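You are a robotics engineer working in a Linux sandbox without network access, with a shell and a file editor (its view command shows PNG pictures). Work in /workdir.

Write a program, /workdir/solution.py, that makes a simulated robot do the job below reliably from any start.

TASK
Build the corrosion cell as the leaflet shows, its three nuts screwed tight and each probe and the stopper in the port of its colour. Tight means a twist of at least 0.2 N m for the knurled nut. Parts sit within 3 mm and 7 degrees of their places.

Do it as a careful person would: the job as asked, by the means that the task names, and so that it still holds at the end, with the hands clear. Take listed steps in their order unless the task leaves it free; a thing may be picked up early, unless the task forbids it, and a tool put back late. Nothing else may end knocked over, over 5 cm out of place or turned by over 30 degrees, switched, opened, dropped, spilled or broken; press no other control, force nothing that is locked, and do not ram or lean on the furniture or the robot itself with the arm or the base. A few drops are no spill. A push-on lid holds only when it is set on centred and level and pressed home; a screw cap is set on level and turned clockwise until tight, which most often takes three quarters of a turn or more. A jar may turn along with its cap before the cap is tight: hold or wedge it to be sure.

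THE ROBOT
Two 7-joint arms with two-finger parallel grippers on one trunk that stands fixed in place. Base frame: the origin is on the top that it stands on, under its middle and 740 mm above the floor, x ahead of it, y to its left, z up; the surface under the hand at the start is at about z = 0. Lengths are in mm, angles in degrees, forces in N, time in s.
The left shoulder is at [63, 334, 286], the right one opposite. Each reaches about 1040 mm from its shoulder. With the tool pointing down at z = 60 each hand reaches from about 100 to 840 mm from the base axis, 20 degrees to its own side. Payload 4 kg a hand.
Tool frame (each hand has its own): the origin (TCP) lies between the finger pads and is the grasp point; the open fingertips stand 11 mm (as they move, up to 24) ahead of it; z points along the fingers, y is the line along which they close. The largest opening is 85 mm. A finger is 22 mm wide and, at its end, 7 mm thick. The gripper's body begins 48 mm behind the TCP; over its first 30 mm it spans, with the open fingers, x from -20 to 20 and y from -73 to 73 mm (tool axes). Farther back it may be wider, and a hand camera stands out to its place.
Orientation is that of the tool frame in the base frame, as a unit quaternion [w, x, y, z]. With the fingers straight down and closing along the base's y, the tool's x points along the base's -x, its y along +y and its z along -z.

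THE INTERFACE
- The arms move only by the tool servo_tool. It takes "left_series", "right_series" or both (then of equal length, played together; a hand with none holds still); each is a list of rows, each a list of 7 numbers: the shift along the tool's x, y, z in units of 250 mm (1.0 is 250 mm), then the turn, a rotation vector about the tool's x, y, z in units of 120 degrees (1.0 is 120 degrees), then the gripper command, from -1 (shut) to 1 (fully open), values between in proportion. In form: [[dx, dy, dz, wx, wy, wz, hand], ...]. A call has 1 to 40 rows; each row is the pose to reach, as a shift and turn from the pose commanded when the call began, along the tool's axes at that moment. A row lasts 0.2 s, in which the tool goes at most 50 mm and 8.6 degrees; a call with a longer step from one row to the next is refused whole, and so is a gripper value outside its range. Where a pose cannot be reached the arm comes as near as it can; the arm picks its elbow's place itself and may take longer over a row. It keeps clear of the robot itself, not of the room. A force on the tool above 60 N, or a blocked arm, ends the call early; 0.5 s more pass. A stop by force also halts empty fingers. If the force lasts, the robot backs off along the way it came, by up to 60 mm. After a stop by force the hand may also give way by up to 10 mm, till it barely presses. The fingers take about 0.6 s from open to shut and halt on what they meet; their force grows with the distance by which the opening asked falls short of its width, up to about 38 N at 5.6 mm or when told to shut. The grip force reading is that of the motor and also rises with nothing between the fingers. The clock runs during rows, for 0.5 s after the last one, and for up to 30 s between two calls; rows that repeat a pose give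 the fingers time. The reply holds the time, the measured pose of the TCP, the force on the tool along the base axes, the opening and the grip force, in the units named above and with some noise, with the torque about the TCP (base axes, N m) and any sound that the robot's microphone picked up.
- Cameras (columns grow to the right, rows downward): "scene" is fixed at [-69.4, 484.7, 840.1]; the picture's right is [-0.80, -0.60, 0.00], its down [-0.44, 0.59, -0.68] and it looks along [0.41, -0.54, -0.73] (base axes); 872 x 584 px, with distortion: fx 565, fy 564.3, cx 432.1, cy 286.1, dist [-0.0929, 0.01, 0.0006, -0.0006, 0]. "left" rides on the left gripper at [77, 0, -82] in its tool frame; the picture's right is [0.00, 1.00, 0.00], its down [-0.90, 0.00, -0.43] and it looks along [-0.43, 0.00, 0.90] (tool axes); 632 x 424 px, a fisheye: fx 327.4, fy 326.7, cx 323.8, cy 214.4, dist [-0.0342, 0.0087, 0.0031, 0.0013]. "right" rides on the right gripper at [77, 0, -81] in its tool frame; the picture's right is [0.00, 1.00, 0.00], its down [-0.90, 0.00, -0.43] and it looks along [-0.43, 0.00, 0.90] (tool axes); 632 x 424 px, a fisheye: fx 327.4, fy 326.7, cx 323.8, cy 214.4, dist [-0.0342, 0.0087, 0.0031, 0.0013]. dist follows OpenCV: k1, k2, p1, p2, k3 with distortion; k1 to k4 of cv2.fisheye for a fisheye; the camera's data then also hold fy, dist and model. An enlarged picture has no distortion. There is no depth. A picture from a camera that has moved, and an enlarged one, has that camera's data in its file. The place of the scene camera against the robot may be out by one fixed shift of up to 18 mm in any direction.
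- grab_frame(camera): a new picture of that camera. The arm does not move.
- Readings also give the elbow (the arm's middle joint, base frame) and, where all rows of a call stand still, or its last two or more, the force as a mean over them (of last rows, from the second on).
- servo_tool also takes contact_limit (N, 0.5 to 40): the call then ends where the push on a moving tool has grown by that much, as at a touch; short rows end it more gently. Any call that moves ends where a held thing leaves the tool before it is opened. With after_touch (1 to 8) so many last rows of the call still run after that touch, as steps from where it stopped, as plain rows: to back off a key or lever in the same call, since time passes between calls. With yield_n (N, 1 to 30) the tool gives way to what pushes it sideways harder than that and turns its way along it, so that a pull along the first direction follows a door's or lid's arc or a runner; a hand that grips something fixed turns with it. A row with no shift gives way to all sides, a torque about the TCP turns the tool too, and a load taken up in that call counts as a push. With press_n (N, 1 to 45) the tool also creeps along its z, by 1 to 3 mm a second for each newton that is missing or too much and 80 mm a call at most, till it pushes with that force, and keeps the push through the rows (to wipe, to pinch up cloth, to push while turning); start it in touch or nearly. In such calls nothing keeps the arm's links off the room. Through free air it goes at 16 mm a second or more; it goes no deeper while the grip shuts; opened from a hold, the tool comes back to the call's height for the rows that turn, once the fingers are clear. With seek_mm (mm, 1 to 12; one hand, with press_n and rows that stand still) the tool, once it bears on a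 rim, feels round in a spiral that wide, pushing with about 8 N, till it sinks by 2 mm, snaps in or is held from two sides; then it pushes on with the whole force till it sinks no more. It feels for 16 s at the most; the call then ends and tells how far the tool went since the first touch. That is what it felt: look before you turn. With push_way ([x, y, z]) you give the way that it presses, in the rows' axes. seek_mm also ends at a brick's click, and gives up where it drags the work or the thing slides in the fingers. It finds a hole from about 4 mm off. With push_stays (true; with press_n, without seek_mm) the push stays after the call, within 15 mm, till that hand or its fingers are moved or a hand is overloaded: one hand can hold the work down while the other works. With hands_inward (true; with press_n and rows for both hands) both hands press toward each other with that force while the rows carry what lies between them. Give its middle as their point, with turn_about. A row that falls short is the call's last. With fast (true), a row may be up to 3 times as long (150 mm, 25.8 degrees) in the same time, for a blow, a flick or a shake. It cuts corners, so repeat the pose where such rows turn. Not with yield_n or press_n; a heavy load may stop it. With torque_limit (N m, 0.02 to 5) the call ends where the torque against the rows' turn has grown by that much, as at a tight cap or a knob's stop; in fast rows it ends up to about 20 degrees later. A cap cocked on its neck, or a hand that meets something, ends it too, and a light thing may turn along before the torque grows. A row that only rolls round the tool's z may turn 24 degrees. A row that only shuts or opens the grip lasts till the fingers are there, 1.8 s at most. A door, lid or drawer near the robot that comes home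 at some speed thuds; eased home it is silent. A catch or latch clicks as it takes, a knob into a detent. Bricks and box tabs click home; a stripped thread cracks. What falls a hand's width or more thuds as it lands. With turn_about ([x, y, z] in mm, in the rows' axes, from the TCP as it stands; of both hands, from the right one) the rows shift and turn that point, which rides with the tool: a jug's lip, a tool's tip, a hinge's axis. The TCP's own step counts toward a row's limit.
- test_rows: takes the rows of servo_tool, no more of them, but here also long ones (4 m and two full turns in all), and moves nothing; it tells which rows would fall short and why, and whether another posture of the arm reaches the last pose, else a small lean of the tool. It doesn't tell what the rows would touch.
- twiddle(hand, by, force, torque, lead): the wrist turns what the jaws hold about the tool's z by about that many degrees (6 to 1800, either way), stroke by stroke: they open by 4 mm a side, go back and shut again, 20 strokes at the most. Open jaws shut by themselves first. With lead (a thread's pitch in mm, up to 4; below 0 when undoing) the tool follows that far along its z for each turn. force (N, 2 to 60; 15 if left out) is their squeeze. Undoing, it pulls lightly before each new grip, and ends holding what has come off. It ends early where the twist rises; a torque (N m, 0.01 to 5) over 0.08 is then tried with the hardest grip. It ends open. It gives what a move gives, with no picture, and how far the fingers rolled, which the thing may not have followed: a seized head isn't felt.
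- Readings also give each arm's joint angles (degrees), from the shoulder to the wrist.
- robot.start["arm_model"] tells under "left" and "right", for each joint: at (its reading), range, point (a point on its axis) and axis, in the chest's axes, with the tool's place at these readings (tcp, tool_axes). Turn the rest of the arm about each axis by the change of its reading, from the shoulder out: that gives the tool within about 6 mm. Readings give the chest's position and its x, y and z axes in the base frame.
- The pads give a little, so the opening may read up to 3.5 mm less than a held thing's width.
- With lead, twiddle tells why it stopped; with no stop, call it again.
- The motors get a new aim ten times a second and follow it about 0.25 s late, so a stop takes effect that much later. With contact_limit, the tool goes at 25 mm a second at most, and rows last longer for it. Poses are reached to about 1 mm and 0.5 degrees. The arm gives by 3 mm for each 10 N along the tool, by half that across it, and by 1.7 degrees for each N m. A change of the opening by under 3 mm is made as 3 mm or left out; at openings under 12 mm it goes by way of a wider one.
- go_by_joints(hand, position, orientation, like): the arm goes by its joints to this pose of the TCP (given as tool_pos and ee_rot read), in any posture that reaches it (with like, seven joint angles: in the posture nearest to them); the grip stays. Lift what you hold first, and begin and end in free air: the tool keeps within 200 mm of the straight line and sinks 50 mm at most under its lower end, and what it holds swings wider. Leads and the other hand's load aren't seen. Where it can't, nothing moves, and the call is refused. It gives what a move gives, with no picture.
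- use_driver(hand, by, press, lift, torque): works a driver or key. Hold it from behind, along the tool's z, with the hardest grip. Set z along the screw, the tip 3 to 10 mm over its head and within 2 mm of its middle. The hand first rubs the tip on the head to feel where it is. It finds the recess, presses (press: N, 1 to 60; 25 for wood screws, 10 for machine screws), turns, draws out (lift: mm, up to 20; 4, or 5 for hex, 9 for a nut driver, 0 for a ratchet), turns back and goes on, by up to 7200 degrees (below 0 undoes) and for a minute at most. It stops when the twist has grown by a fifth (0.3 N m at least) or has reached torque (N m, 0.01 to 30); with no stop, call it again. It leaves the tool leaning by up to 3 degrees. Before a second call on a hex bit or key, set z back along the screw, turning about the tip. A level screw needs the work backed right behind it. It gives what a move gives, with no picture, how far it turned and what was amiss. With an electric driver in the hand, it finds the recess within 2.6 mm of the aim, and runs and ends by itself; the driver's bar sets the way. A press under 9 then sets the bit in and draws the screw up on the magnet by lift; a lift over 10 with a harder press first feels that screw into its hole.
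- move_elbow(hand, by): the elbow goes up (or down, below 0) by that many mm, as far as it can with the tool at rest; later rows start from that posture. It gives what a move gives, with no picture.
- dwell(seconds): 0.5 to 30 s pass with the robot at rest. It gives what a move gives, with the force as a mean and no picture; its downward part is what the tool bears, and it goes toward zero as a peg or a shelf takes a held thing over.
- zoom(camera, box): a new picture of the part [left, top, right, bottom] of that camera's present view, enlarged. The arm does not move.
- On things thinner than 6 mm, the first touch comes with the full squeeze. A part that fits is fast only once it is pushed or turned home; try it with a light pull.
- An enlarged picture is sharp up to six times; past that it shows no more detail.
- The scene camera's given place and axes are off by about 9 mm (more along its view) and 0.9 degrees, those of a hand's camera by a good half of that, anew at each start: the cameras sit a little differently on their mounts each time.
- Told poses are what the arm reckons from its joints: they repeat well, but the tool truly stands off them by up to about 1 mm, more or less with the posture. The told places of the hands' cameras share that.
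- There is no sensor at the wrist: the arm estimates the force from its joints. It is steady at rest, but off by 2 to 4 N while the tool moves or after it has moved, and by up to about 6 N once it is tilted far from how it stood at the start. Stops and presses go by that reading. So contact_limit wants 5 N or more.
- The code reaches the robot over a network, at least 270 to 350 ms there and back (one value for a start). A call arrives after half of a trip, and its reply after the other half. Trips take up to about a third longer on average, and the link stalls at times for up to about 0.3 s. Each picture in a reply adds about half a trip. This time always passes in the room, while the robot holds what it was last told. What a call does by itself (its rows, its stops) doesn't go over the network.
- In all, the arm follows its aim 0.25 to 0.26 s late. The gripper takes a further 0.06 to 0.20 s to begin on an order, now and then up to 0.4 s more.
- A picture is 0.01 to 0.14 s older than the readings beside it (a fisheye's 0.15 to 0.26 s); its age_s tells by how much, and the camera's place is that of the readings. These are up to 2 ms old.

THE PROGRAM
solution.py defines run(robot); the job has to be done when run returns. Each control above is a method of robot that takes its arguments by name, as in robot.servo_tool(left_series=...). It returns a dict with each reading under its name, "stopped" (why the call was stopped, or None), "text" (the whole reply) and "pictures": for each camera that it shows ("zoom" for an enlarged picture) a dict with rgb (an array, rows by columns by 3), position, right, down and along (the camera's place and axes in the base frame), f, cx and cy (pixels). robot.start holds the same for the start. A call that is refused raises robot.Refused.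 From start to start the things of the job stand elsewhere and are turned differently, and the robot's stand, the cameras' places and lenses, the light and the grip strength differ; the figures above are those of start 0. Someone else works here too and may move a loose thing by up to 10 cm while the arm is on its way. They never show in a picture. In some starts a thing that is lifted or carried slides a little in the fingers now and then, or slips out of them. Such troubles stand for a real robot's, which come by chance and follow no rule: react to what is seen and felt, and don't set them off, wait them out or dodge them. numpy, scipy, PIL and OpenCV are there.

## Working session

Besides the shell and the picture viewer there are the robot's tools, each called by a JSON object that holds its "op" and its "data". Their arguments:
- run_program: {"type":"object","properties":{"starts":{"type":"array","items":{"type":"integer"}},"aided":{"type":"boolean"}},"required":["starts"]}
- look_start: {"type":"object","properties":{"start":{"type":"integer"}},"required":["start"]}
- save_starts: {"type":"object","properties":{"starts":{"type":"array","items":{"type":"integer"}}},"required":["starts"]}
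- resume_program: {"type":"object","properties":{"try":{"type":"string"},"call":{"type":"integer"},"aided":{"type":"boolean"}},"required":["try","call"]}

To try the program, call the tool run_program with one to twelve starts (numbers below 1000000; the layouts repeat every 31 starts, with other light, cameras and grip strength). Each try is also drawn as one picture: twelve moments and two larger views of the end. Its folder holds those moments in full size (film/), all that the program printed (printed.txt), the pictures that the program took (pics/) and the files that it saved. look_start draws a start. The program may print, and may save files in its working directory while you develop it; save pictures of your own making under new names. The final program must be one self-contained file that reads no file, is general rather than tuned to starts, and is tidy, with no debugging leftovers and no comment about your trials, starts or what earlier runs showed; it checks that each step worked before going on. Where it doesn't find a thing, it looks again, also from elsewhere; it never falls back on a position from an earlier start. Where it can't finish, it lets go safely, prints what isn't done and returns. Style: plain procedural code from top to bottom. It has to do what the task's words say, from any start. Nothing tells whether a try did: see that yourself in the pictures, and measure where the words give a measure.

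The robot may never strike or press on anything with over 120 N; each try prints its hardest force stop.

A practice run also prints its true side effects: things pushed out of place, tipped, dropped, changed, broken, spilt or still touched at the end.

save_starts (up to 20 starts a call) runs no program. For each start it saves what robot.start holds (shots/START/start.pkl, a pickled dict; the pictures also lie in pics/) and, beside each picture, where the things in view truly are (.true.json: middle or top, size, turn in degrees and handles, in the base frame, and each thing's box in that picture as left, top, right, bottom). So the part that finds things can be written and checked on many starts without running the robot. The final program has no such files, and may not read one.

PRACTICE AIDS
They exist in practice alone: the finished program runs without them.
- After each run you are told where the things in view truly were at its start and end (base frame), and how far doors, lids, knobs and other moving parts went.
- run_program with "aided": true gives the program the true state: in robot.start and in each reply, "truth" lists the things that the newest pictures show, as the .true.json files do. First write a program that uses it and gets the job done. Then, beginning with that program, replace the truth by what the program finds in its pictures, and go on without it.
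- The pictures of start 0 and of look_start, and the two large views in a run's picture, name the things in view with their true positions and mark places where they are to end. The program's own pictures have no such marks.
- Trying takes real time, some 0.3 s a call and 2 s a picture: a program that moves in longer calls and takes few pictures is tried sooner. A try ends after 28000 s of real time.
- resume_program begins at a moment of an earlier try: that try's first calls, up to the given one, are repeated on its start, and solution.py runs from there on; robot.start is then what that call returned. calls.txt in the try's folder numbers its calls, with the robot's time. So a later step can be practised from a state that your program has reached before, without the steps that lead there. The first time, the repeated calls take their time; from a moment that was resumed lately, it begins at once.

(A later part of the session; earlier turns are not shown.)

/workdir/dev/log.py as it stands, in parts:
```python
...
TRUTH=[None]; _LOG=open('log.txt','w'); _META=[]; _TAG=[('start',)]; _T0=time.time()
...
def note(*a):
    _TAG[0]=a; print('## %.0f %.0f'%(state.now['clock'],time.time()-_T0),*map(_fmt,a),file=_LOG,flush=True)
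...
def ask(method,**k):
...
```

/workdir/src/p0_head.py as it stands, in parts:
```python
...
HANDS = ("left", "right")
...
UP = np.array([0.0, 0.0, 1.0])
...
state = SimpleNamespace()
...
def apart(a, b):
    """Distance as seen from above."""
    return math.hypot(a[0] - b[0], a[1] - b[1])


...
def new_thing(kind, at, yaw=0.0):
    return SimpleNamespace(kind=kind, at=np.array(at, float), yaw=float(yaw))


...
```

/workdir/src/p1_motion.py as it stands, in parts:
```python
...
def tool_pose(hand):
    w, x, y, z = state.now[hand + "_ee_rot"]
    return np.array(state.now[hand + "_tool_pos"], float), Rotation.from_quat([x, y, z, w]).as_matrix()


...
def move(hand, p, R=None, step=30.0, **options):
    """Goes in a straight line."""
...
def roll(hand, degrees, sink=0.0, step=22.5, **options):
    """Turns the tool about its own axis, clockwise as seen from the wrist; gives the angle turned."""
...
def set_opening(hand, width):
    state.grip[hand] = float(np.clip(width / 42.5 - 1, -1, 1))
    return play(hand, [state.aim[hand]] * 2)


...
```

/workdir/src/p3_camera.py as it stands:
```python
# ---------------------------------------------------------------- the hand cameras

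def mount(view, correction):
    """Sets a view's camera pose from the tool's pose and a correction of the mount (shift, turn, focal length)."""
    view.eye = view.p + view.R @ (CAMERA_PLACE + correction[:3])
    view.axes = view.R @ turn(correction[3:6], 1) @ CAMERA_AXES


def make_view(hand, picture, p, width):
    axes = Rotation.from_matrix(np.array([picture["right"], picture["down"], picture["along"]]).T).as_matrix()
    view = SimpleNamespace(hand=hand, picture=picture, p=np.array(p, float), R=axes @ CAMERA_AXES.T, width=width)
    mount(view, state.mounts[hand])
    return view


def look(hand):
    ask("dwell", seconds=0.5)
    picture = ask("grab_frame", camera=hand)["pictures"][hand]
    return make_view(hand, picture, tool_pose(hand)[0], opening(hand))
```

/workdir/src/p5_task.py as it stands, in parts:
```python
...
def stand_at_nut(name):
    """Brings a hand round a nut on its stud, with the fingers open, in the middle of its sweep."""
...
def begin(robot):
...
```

```bash
cd /workdir; cat > dev/t_nut2.py <<'E'
import pickle,sys,re,numpy as np
for d in sys.argv[1:]:
    M=pickle.load(open(d+'/meta.pkl','rb')); fin=M[-1]['things']
    i0=min(i for i,m in enumerate(M) if m['tag'][0]=='tight')
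    for n in ('first nut','second nut','third nut'):
        at=fin[n][1]; s=[]; last=None
        for m in M[i0:]:
            c=[t for t in m['truth'] if 'nut' in t['name'] and np.hypot(*(np.array(t['centre'][:2])-at[:2]))<5]
            if c and c[0]['yaw']!=last:
                if last is not None: s.append(f"{m['tag'][0][:5]}.{m['tag'][1][:3]}:{(last-c[0]['yaw']+90)%360-90:+.0f}")
                last=c[0]['yaw']
        print(d[-7:],n[:3],' '.join(s))
E
python3 dev/t_nut2.py runs/011_start{3,11,18,10}; grep -n "run third nut\|run .* nut" runs/011_start10/log.txt runs/011_start7/log.txt | cut -c1-80; grep -B2 "run .* nut" runs/011_start10/log.txt runs/011_start7/log.txt| grep servo | cut -c1-150 | sed -n '6p;12p'; tail -3 runs/011_start10/calls.txt; grep -c . runs/011_start10/calls.txt;  grep -A3 "stand .* nut" runs/011_start10/log.txt | sed -n '16,20p' | cut -c1-170; grep -A3 "stand .* nut" runs/011_start7/log.txt | sed -n '16,20p' | cut -c1-170
```

```text
_start3 fir tight.thi:+1 tight.fir:+191 tight.fir:+2 tight.fir:-3 tight.fir:+6
_start3 sec 
_start3 thi tight.thi:+194 tight.thi:+4 tight.thi:+1 tight.thi:+3 tight.fir:-1
start11 fir tight.fir:+1 tight.sec:-1
start11 sec tight.sec:+190 tight.sec:+8 tight.sec:+2 tight.sec:+14
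start11 thi tight.thi:+202 tight.thi:+4 tight.thi:+2 tight.sec:-1 tight.thi:-4
start18 fir tight.fir:+183 tight.fir:+13 tight.fir:+6
start18 sec tight.sec:+1 tight.sec:+1 tight.sec:+1
start18 thi tight.thi:+189 tight.thi:+5 tight.thi:+2 tight.sec:-1 tight.thi:-6
start10 fir tight.fir:+200 tight.fir:+8 tight.fir:+3
start10 sec tight.sec:+1 tight.sec:+1
start10 thi tight.thi:+193 tight.thi:+12 tight.thi:+1
runs/011_start10/log.txt:369:## 724 1038 run second nut
runs/011_start10/log.txt:485:## 935 1453 run third nut
runs/011_start10/log.txt:586:## 1119 1790 run first nut
runs/011_start7/log.txt:413:## 810 1211 run third nut
runs/011_start7/log.txt:513:## 989 1561 run first nut
runs/011_start7/log.txt:613:## 1170 1881 run second nut
runs/011_start10/log.txt-   571 servo r [215.7, -13.1, 191.4] F [1.8, -2.4, 0.3] Tz -0.13 w 36.4 0.1 j [15, 31, -70, 112, 34, 61, 53]  
runs/011_start7/log.txt-   588 servo r [291.9, 221.1, 191.8] F [0.2, 0.2, -1.6] Tz -0.09 w 36.4 0.1 j [44, 57, -61, 60, 47, 86, 68]  
934 2125.6 s grab_frame
935 2127.5 s servo_tool
936 2132.9 s go_by_joints
936
## 1130 1798 stand second nut
   truth 108 [([274.0, -110.0, 112.0], 98.0, 0, [104.0, 120.0])]
   580 servo r [274.3, -110.1, 131.3] F [1.3, -1.3, 0.1] Tz -0.03 w 39.2 0.0 j [38, 16, -9, 126, 4, 38, 0] {'contact_limit': 12} 
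   581 twidd r [274.0, -109.3, 130.5] F [-1.2, -1.4, 0.1] Tz -0.1 w 39.2 0.1 j [89, 22, 56, 128, -28, 42, -143] {'by': 540, 'lead': 1.0, 'torque': 0.35} ['fingers rolled:
--
## 1182 1889 stand third nut
   truth 110 [([311.0, 110.0, 112.0], 110.0, 0, [104.0, 120.0])]
   597 servo r [311.0, 110.2, 130.8] F [1.5, -1.8, -0.8] Tz -0.14 w 39.5 0.1 j [59, 37, -2, 89, 1, 55, -1] {'contact_limit': 12} 
   598 twidd r [310.8, 109.8, 130.4] F [-0.5, -0.2, 0.5] Tz -0.14 w 39.5 0.0 j [63, 37, 5, 89, -4, 55, -41] {'by': 540, 'lead': 1.0, 'torque': 0.35} ['fingers rolled: 206
--
```

```bash
cd /workdir
cat > dev/exp6.py <<'E'

def nut_truth(hand,name):
    ask('grab_frame',camera=hand); at=state.things[name].at
    return min([t for t in TRUTH[0] if 'nut' in t['name']],key=lambda t:apart(t['centre'],at))['yaw']
def probe(hand,name,steps,size,step):
    t0=ask('dwell',seconds=0.5)[hand+'_torque'][2]
    set_opening(hand,0); y0=nut_truth(hand,name); out=['open %.2f shut %.2f'%(t0,ask('dwell',seconds=0.5)[hand+'_torque'][2])]; tot=0
    for k in range(steps):
        tot+=roll(hand,size,step=step,sink=0); a=state.now[hand+'_torque'][2]; b=ask('dwell',seconds=0.5)[hand+'_torque'][2]
        out.append('%.0f/%.0f:%.2f,%.2f'%(tot,(y0-nut_truth(hand,name)+90)%360-90,a,b))
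    set_opening(hand,37); out.append('open %.2f y%.0f'%(ask('dwell',seconds=0.5)[hand+'_torque'][2],(y0-nut_truth(hand,name)+90)%360-90))
    note('P',name,' '.join(out)); return tot
def _run(robot):
    begin(robot)
    M=pickle.load(open('/workdir/runs/011_start7/meta.pkl','rb'))[110]
    state.things={n:new_thing(*v) for n,v in M['things'].items()}
    hand='left' if tool_pose('left')[0][2]<200 else 'right'
    state.parked[HANDS[1-HANDS.index(hand)]]=True; state.grip[hand]=39/42.5-1
    name='third nut'; roll(hand,-70); set_opening(hand,0); roll(hand,150); set_opening(hand,37); roll(hand,-150)
    probe(hand,name,10,12,4)
    for name in ('first nut','second nut'):
        move(hand,state.aim[hand][0]+60*UP); hand,_=stand_at_nut(name)
        roll(hand,-70); set_opening(hand,0); roll(hand,140); set_opening(hand,37); roll(hand,-140)
        probe(hand,name,10,10,4)
    for rnd in range(2):
        for name in ('third nut','first nut','second nut'):
            move(hand,state.aim[hand][0]+60*UP); hand,_=stand_at_nut(name); roll(hand,-20)
            probe(hand,name,7,5,2)
    for name in ('third nut','first nut','second nut'):
        move(hand,state.aim[hand][0]+60*UP); hand,_=stand_at_nut(name); roll(hand,20)
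        probe(hand,name,10,-3,1.5)
E
cat src/p0_head.py src/p1_motion.py src/p2_plan.py src/p3_camera.py src/p4_aided.py src/p5_task.py dev/log.py dev/exp6.py > solution.py; sed -n '596,598p' runs/011_start7/calls.txt
```

```text
596 1183.7 s grab_frame
597 1187.3 s servo_tool
598 1217.8 s twiddle
```

{"op": "resume_program", "data": {"try": "runs/011_start7", "call": 597, "aided": true}}

```text
start 7: the program ran to its end; ended at 1833 s after 502 calls; force stops 0; side effects: none; picture: runs/012_start7/film.png
truly, at the start (base frame, mm): cell base middle [341.0, 172.0, 61.0], turned 155.0 degrees; polished sample disc middle [126.0, 410.0, 7.0], turned -115.0 degrees; masking cap middle [291.0, 446.0, 6.0], turned 26.0 degrees; cell tube middle [59.0, 137.0, 40.0], turned 75.0 degrees; cell lid middle [522.0, 450.0, 15.0], turned 53.0 degrees; graphite electrode middle [316.0, -64.0, 84.0], turned -166.0 degrees; graphite electrode middle [289.0, -174.0, 84.0], turned -166.0 degrees; gas tube middle [277.0, -125.0, 82.0], turned -166.0 degrees; temperature probe middle [340.0, -162.0, 88.0], turned -166.0 degrees; port stopper middle [266.0, -77.0, 105.0], turned -166.0 degrees; reference electrode middle [328.0, -113.0, 72.0], turned -166.0 degrees; knurled nut middle [438.0, -37.0, 8.0], turned 63.0 degrees; knurled nut middle [174.0, -9.0, 8.0], turned -77.0 degrees; knurled nut middle [129.0, -129.0, 8.0], turned -100.0 degrees; electrode holder middle [303.0, -119.0, 50.0], turned -76.0 degrees; leaflet middle [588.0, -28.0, 133.0], turned -84.0 degrees
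truly, at the end (base frame, mm): cell base middle [341.0, 172.0, 61.0], turned 155.0 degrees; polished sample disc middle [341.0, 172.0, 21.0], turned -135.0 degrees; masking cap middle [341.0, 172.0, 25.0], turned -83.0 degrees; cell tube middle [341.0, 173.0, 54.0], turned 65.0 degrees; cell lid middle [337.0, 165.0, 109.0], turned 155.0 degrees; graphite electrode middle [316.0, -64.0, 84.0], turned -166.0 degrees; graphite electrode middle [289.0, -174.0, 84.0], turned -166.0 degrees; gas tube middle [277.0, -125.0, 82.0], turned -166.0 degrees; temperature probe middle [340.0, -162.0, 88.0], turned -166.0 degrees; port stopper middle [266.0, -77.0, 105.0], turned -166.0 degrees; reference electrode middle [328.0, -113.0, 72.0], turned -166.0 degrees; knurled nut middle [409.0, 166.0, 112.0], turned 78.0 degrees; knurled nut middle [292.0, 221.0, 112.0], turned -103.0 degrees; knurled nut middle [311.0, 110.0, 112.0], turned -110.0 degrees; electrode holder middle [303.0, -119.0, 50.0], turned -76.0 degrees; leaflet middle [588.0, -28.0, 133.0], turned -84.0 degrees
```

```bash
cd /workdir; grep -E "^## [0-9 ]* P |Trace|Error" runs/012_start7/log.txt | cut -d' ' -f5-
```

```text
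third nut open -0.05 shut -0.01 12/12:-0.11,-0.16 24/24:-0.05,-0.08 36/36:-0.19,-0.22 48/48:-0.17,-0.22 60/60:-0.09,-0.14 72/62:-0.06,-0.15 83/66:0.13,0.05 95/68:0.11,0.08 107/69:0.23,0.11 119/70:0.09,0.00 open -0.11 y70
first nut open -0.12 shut -0.11 10/8:-0.05,-0.13 20/17:0.13,0.10 30/27:0.14,0.18 39/35:0.10,-0.05 49/43:0.08,0.01 58/50:0.05,-0.08 68/50:-0.02,-0.18 78/50:-0.05,0.00 88/50:0.08,-0.10 98/51:0.16,-0.03 open -0.05 y51
second nut open -0.02 shut -0.02 10/10:-0.02,-0.04 20/20:-0.06,-0.08 30/30:-0.06,-0.08 40/40:-0.13,-0.35 49/47:0.01,-0.25 59/51:0.15,0.19 69/56:0.20,0.13 79/56:0.09,-0.02 88/56:0.15,0.01 98/59:-0.01,-0.04 open -0.15 y59
third nut open -0.14 shut -0.29 5/0:-0.10,-0.39 9/0:0.04,-0.21 14/0:0.00,0.20 19/0:0.27,-0.03 24/0:0.20,0.08 29/0:0.08,0.01 33/0:0.11,-0.13 open -0.10 y0
first nut open -0.11 shut -0.03 4/0:0.12,-0.11 9/1:0.17,-0.18 14/3:0.13,-0.09 19/3:0.12,0.03 23/3:0.12,0.02 28/3:0.21,0.09 33/3:0.33,0.28 open 0.06 y3
second nut open -0.11 shut -0.07 5/0:0.11,-0.04 10/0:0.27,0.23 15/0:0.25,0.24 19/0:0.12,0.20 24/0:0.25,0.21 29/1:0.15,0.01 34/1:0.11,0.10 open 0.02 y1
third nut open -0.08 shut -0.07 5/0:0.09,-0.02 9/0:0.12,-0.15 14/0:0.22,0.01 19/0:0.19,-0.10 24/0:0.05,0.11 29/0:0.10,-0.18 33/0:0.13,0.13 open -0.07 y0
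first nut open 0.00 shut -0.07 5/0:0.11,0.06 9/0:0.23,0.01 14/0:0.20,-0.07 19/0:0.12,0.09 24/1:0.05,0.02 28/1:0.10,-0.12 33/1:0.10,0.10 open -0.09 y1
second nut open -0.13 shut -0.13 5/1:0.11,-0.15 10/1:0.17,0.11 14/1:0.13,0.03 19/1:0.06,-0.18 24/1:-0.02,-0.01 28/1:0.03,-0.02 33/1:0.05,-0.03 open -0.10 y1
third nut open -0.13 shut 0.04 -3/0:-0.24,0.01 -5/0:-0.27,-0.23 -8/0:-0.39,-0.17 -10/0:-0.28,-0.05 -13/-1:-0.20,0.10 -16/-1:-0.18,0.06 -19/-1:-0.15,0.07 -22/-1:-0.13,0.19 -25/-1:0.02,0.24 -27/-1:-0.21,-0.06 open 0.03 y-1
first nut open -0.06 shut -0.10 -3/0:-0.21,-0.18 -5/-1:-0.12,-0.05 -8/-1:-0.09,0.11 -11/-1:-0.13,-0.03 -13/-2:-0.15,0.03 -16/-5:-0.21,-0.15 -19/-8:-0.01,-0.16 -22/-11:-0.04,0.03 -25/-14:-0.08,0.15 -28/-17:-0.18,-0.12 open -0.09 y-17
second nut open -0.09 shut -0.24 -2/0:-0.21,-0.27 -5/-2:-0.28,-0.13 -8/-5:-0.14,-0.07 -11/-8:-0.06,0.03 -13/-11:-0.29,-0.03 -16/-14:-0.17,-0.04 -19/-17:0.03,-0.14 -22/-21:-0.04,-0.10 -25/-24:0.04,-0.07 -28/-27:-0.08,-0.10 open -0.01 y-27
```

```bash
cd /workdir
cat > dev/show.py <<'E'
import pickle,sys,cv2,numpy as np,re
def meta(run): return pickle.load(open(f'/workdir/runs/{run}/meta.pkl','rb'))
def tile(items,cols,crop=None,scale=1.0,out='/workdir/pics/m.png'):
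    ims=[]
    for im,label in items:
        if crop: im=im[crop[1]:crop[3],crop[0]:crop[2]]
        im=cv2.resize(im,None,fx=scale,fy=scale,interpolation=cv2.INTER_CUBIC if scale>1 else cv2.INTER_AREA).copy()
        cv2.putText(im,label,(3,12),0,0.42,(0,255,255),1); ims.append(im)
    while len(ims)%cols: ims.append(0*ims[0])
    cv2.imwrite(out,np.vstack([np.hstack(ims[i:i+cols]) for i in range(0,len(ims),cols)]))
if __name__=='__main__':
    cols,scale=int(sys.argv[1]),float(sys.argv[2]); crop=eval(sys.argv[3]); pat=sys.argv[4]; items=[]
    for run in sys.argv[5:]:
        for i,m in enumerate(meta(run)):
            tag=' '.join(map(str,m['tag']))
            if re.search(pat,f'{i} {tag}'): items.append((cv2.imread(f'/workdir/runs/{run}/v{i:03d}.png'),f'{run[-3:]} {i} {tag}'[:44]))
    print(len(items)); tile(items[:40],cols,crop,scale)
E
python3 dev/show.py 4 0.72 None "(take|deliver) (disc|cap|tube|lid)" 011_start14
```

```text
16
```

View /workdir/pics/m.png

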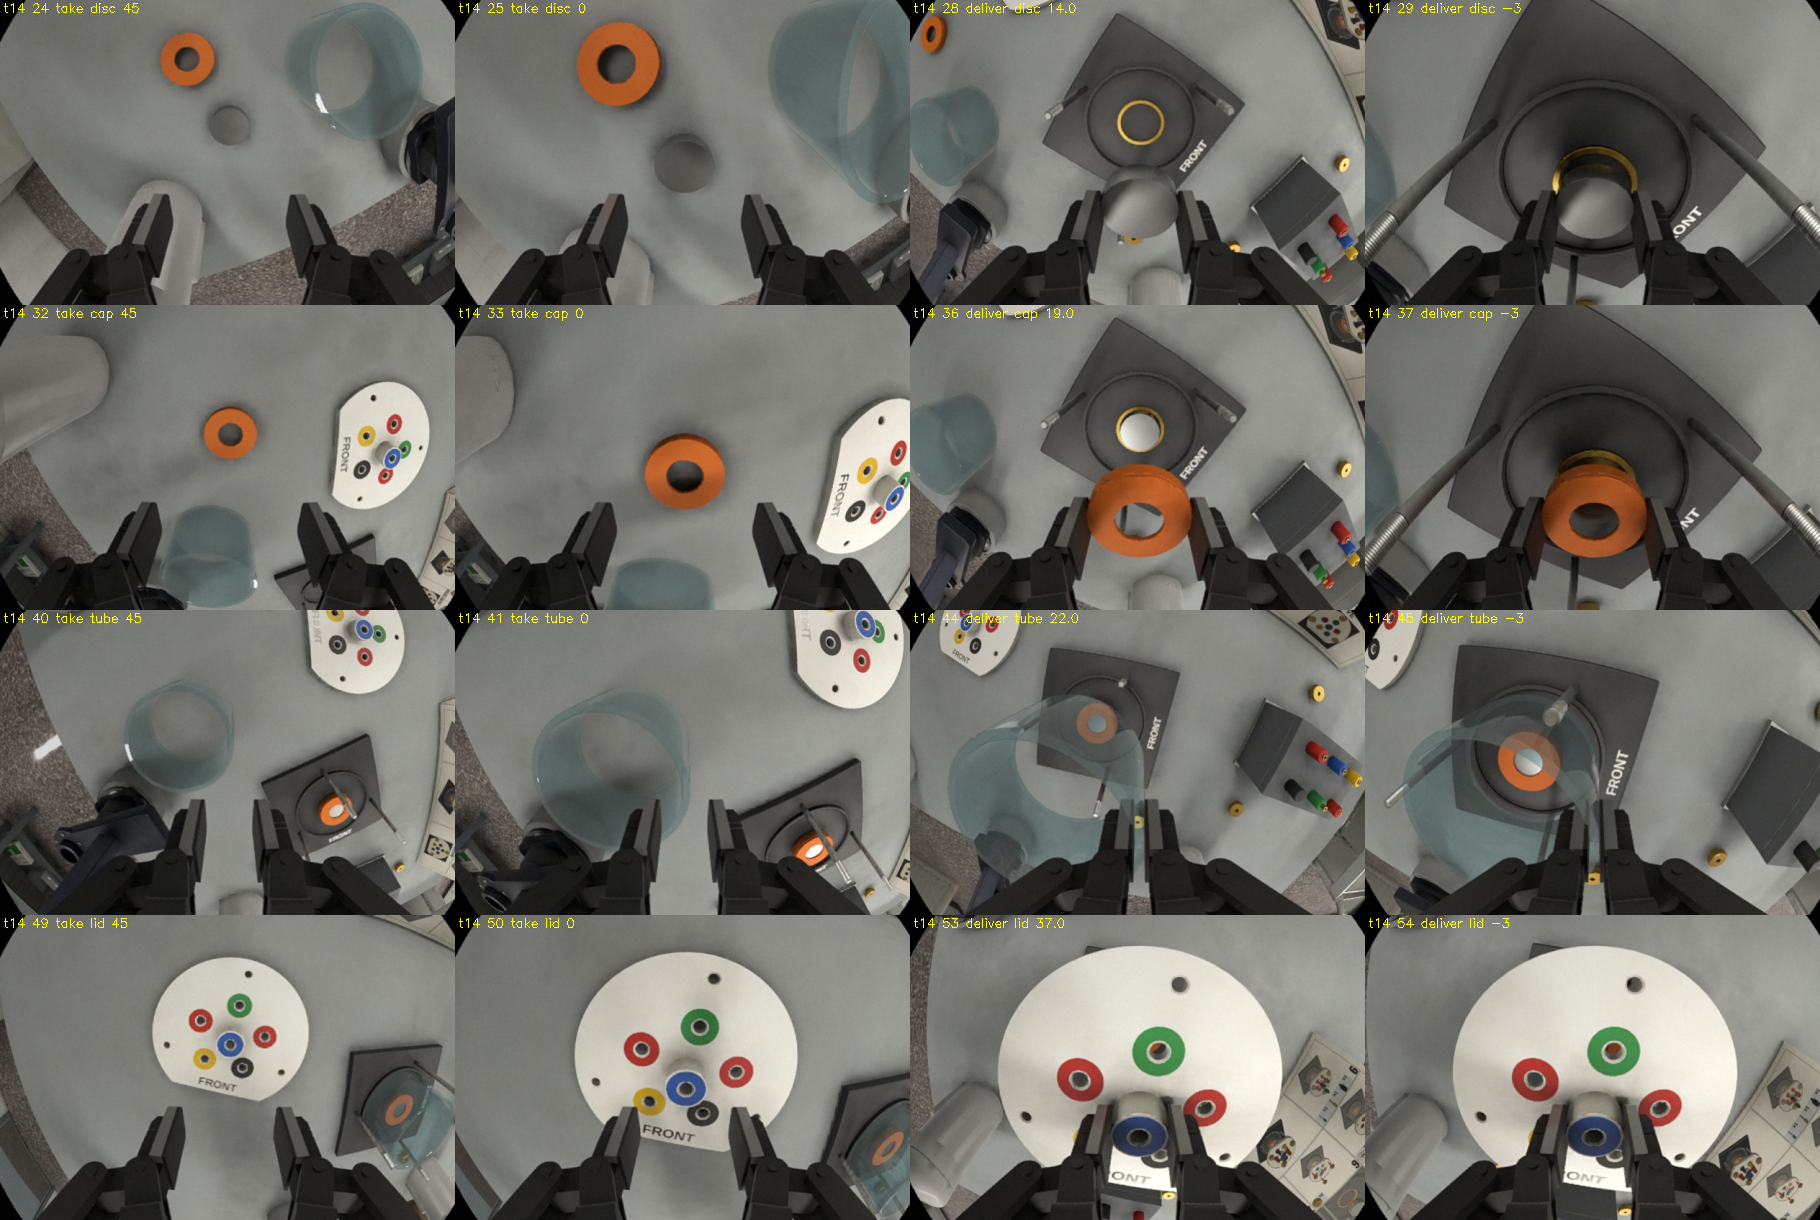

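```bash
cd /workdir; python3 dev/show.py 8 0.95 "(200,90,436,380)" "((take|deliver|lifted|after|stand) (first nut))|((take|deliver|lifted|after) (ref|first gra|port|temp|gas))" 011_start3
```

```text
47
```

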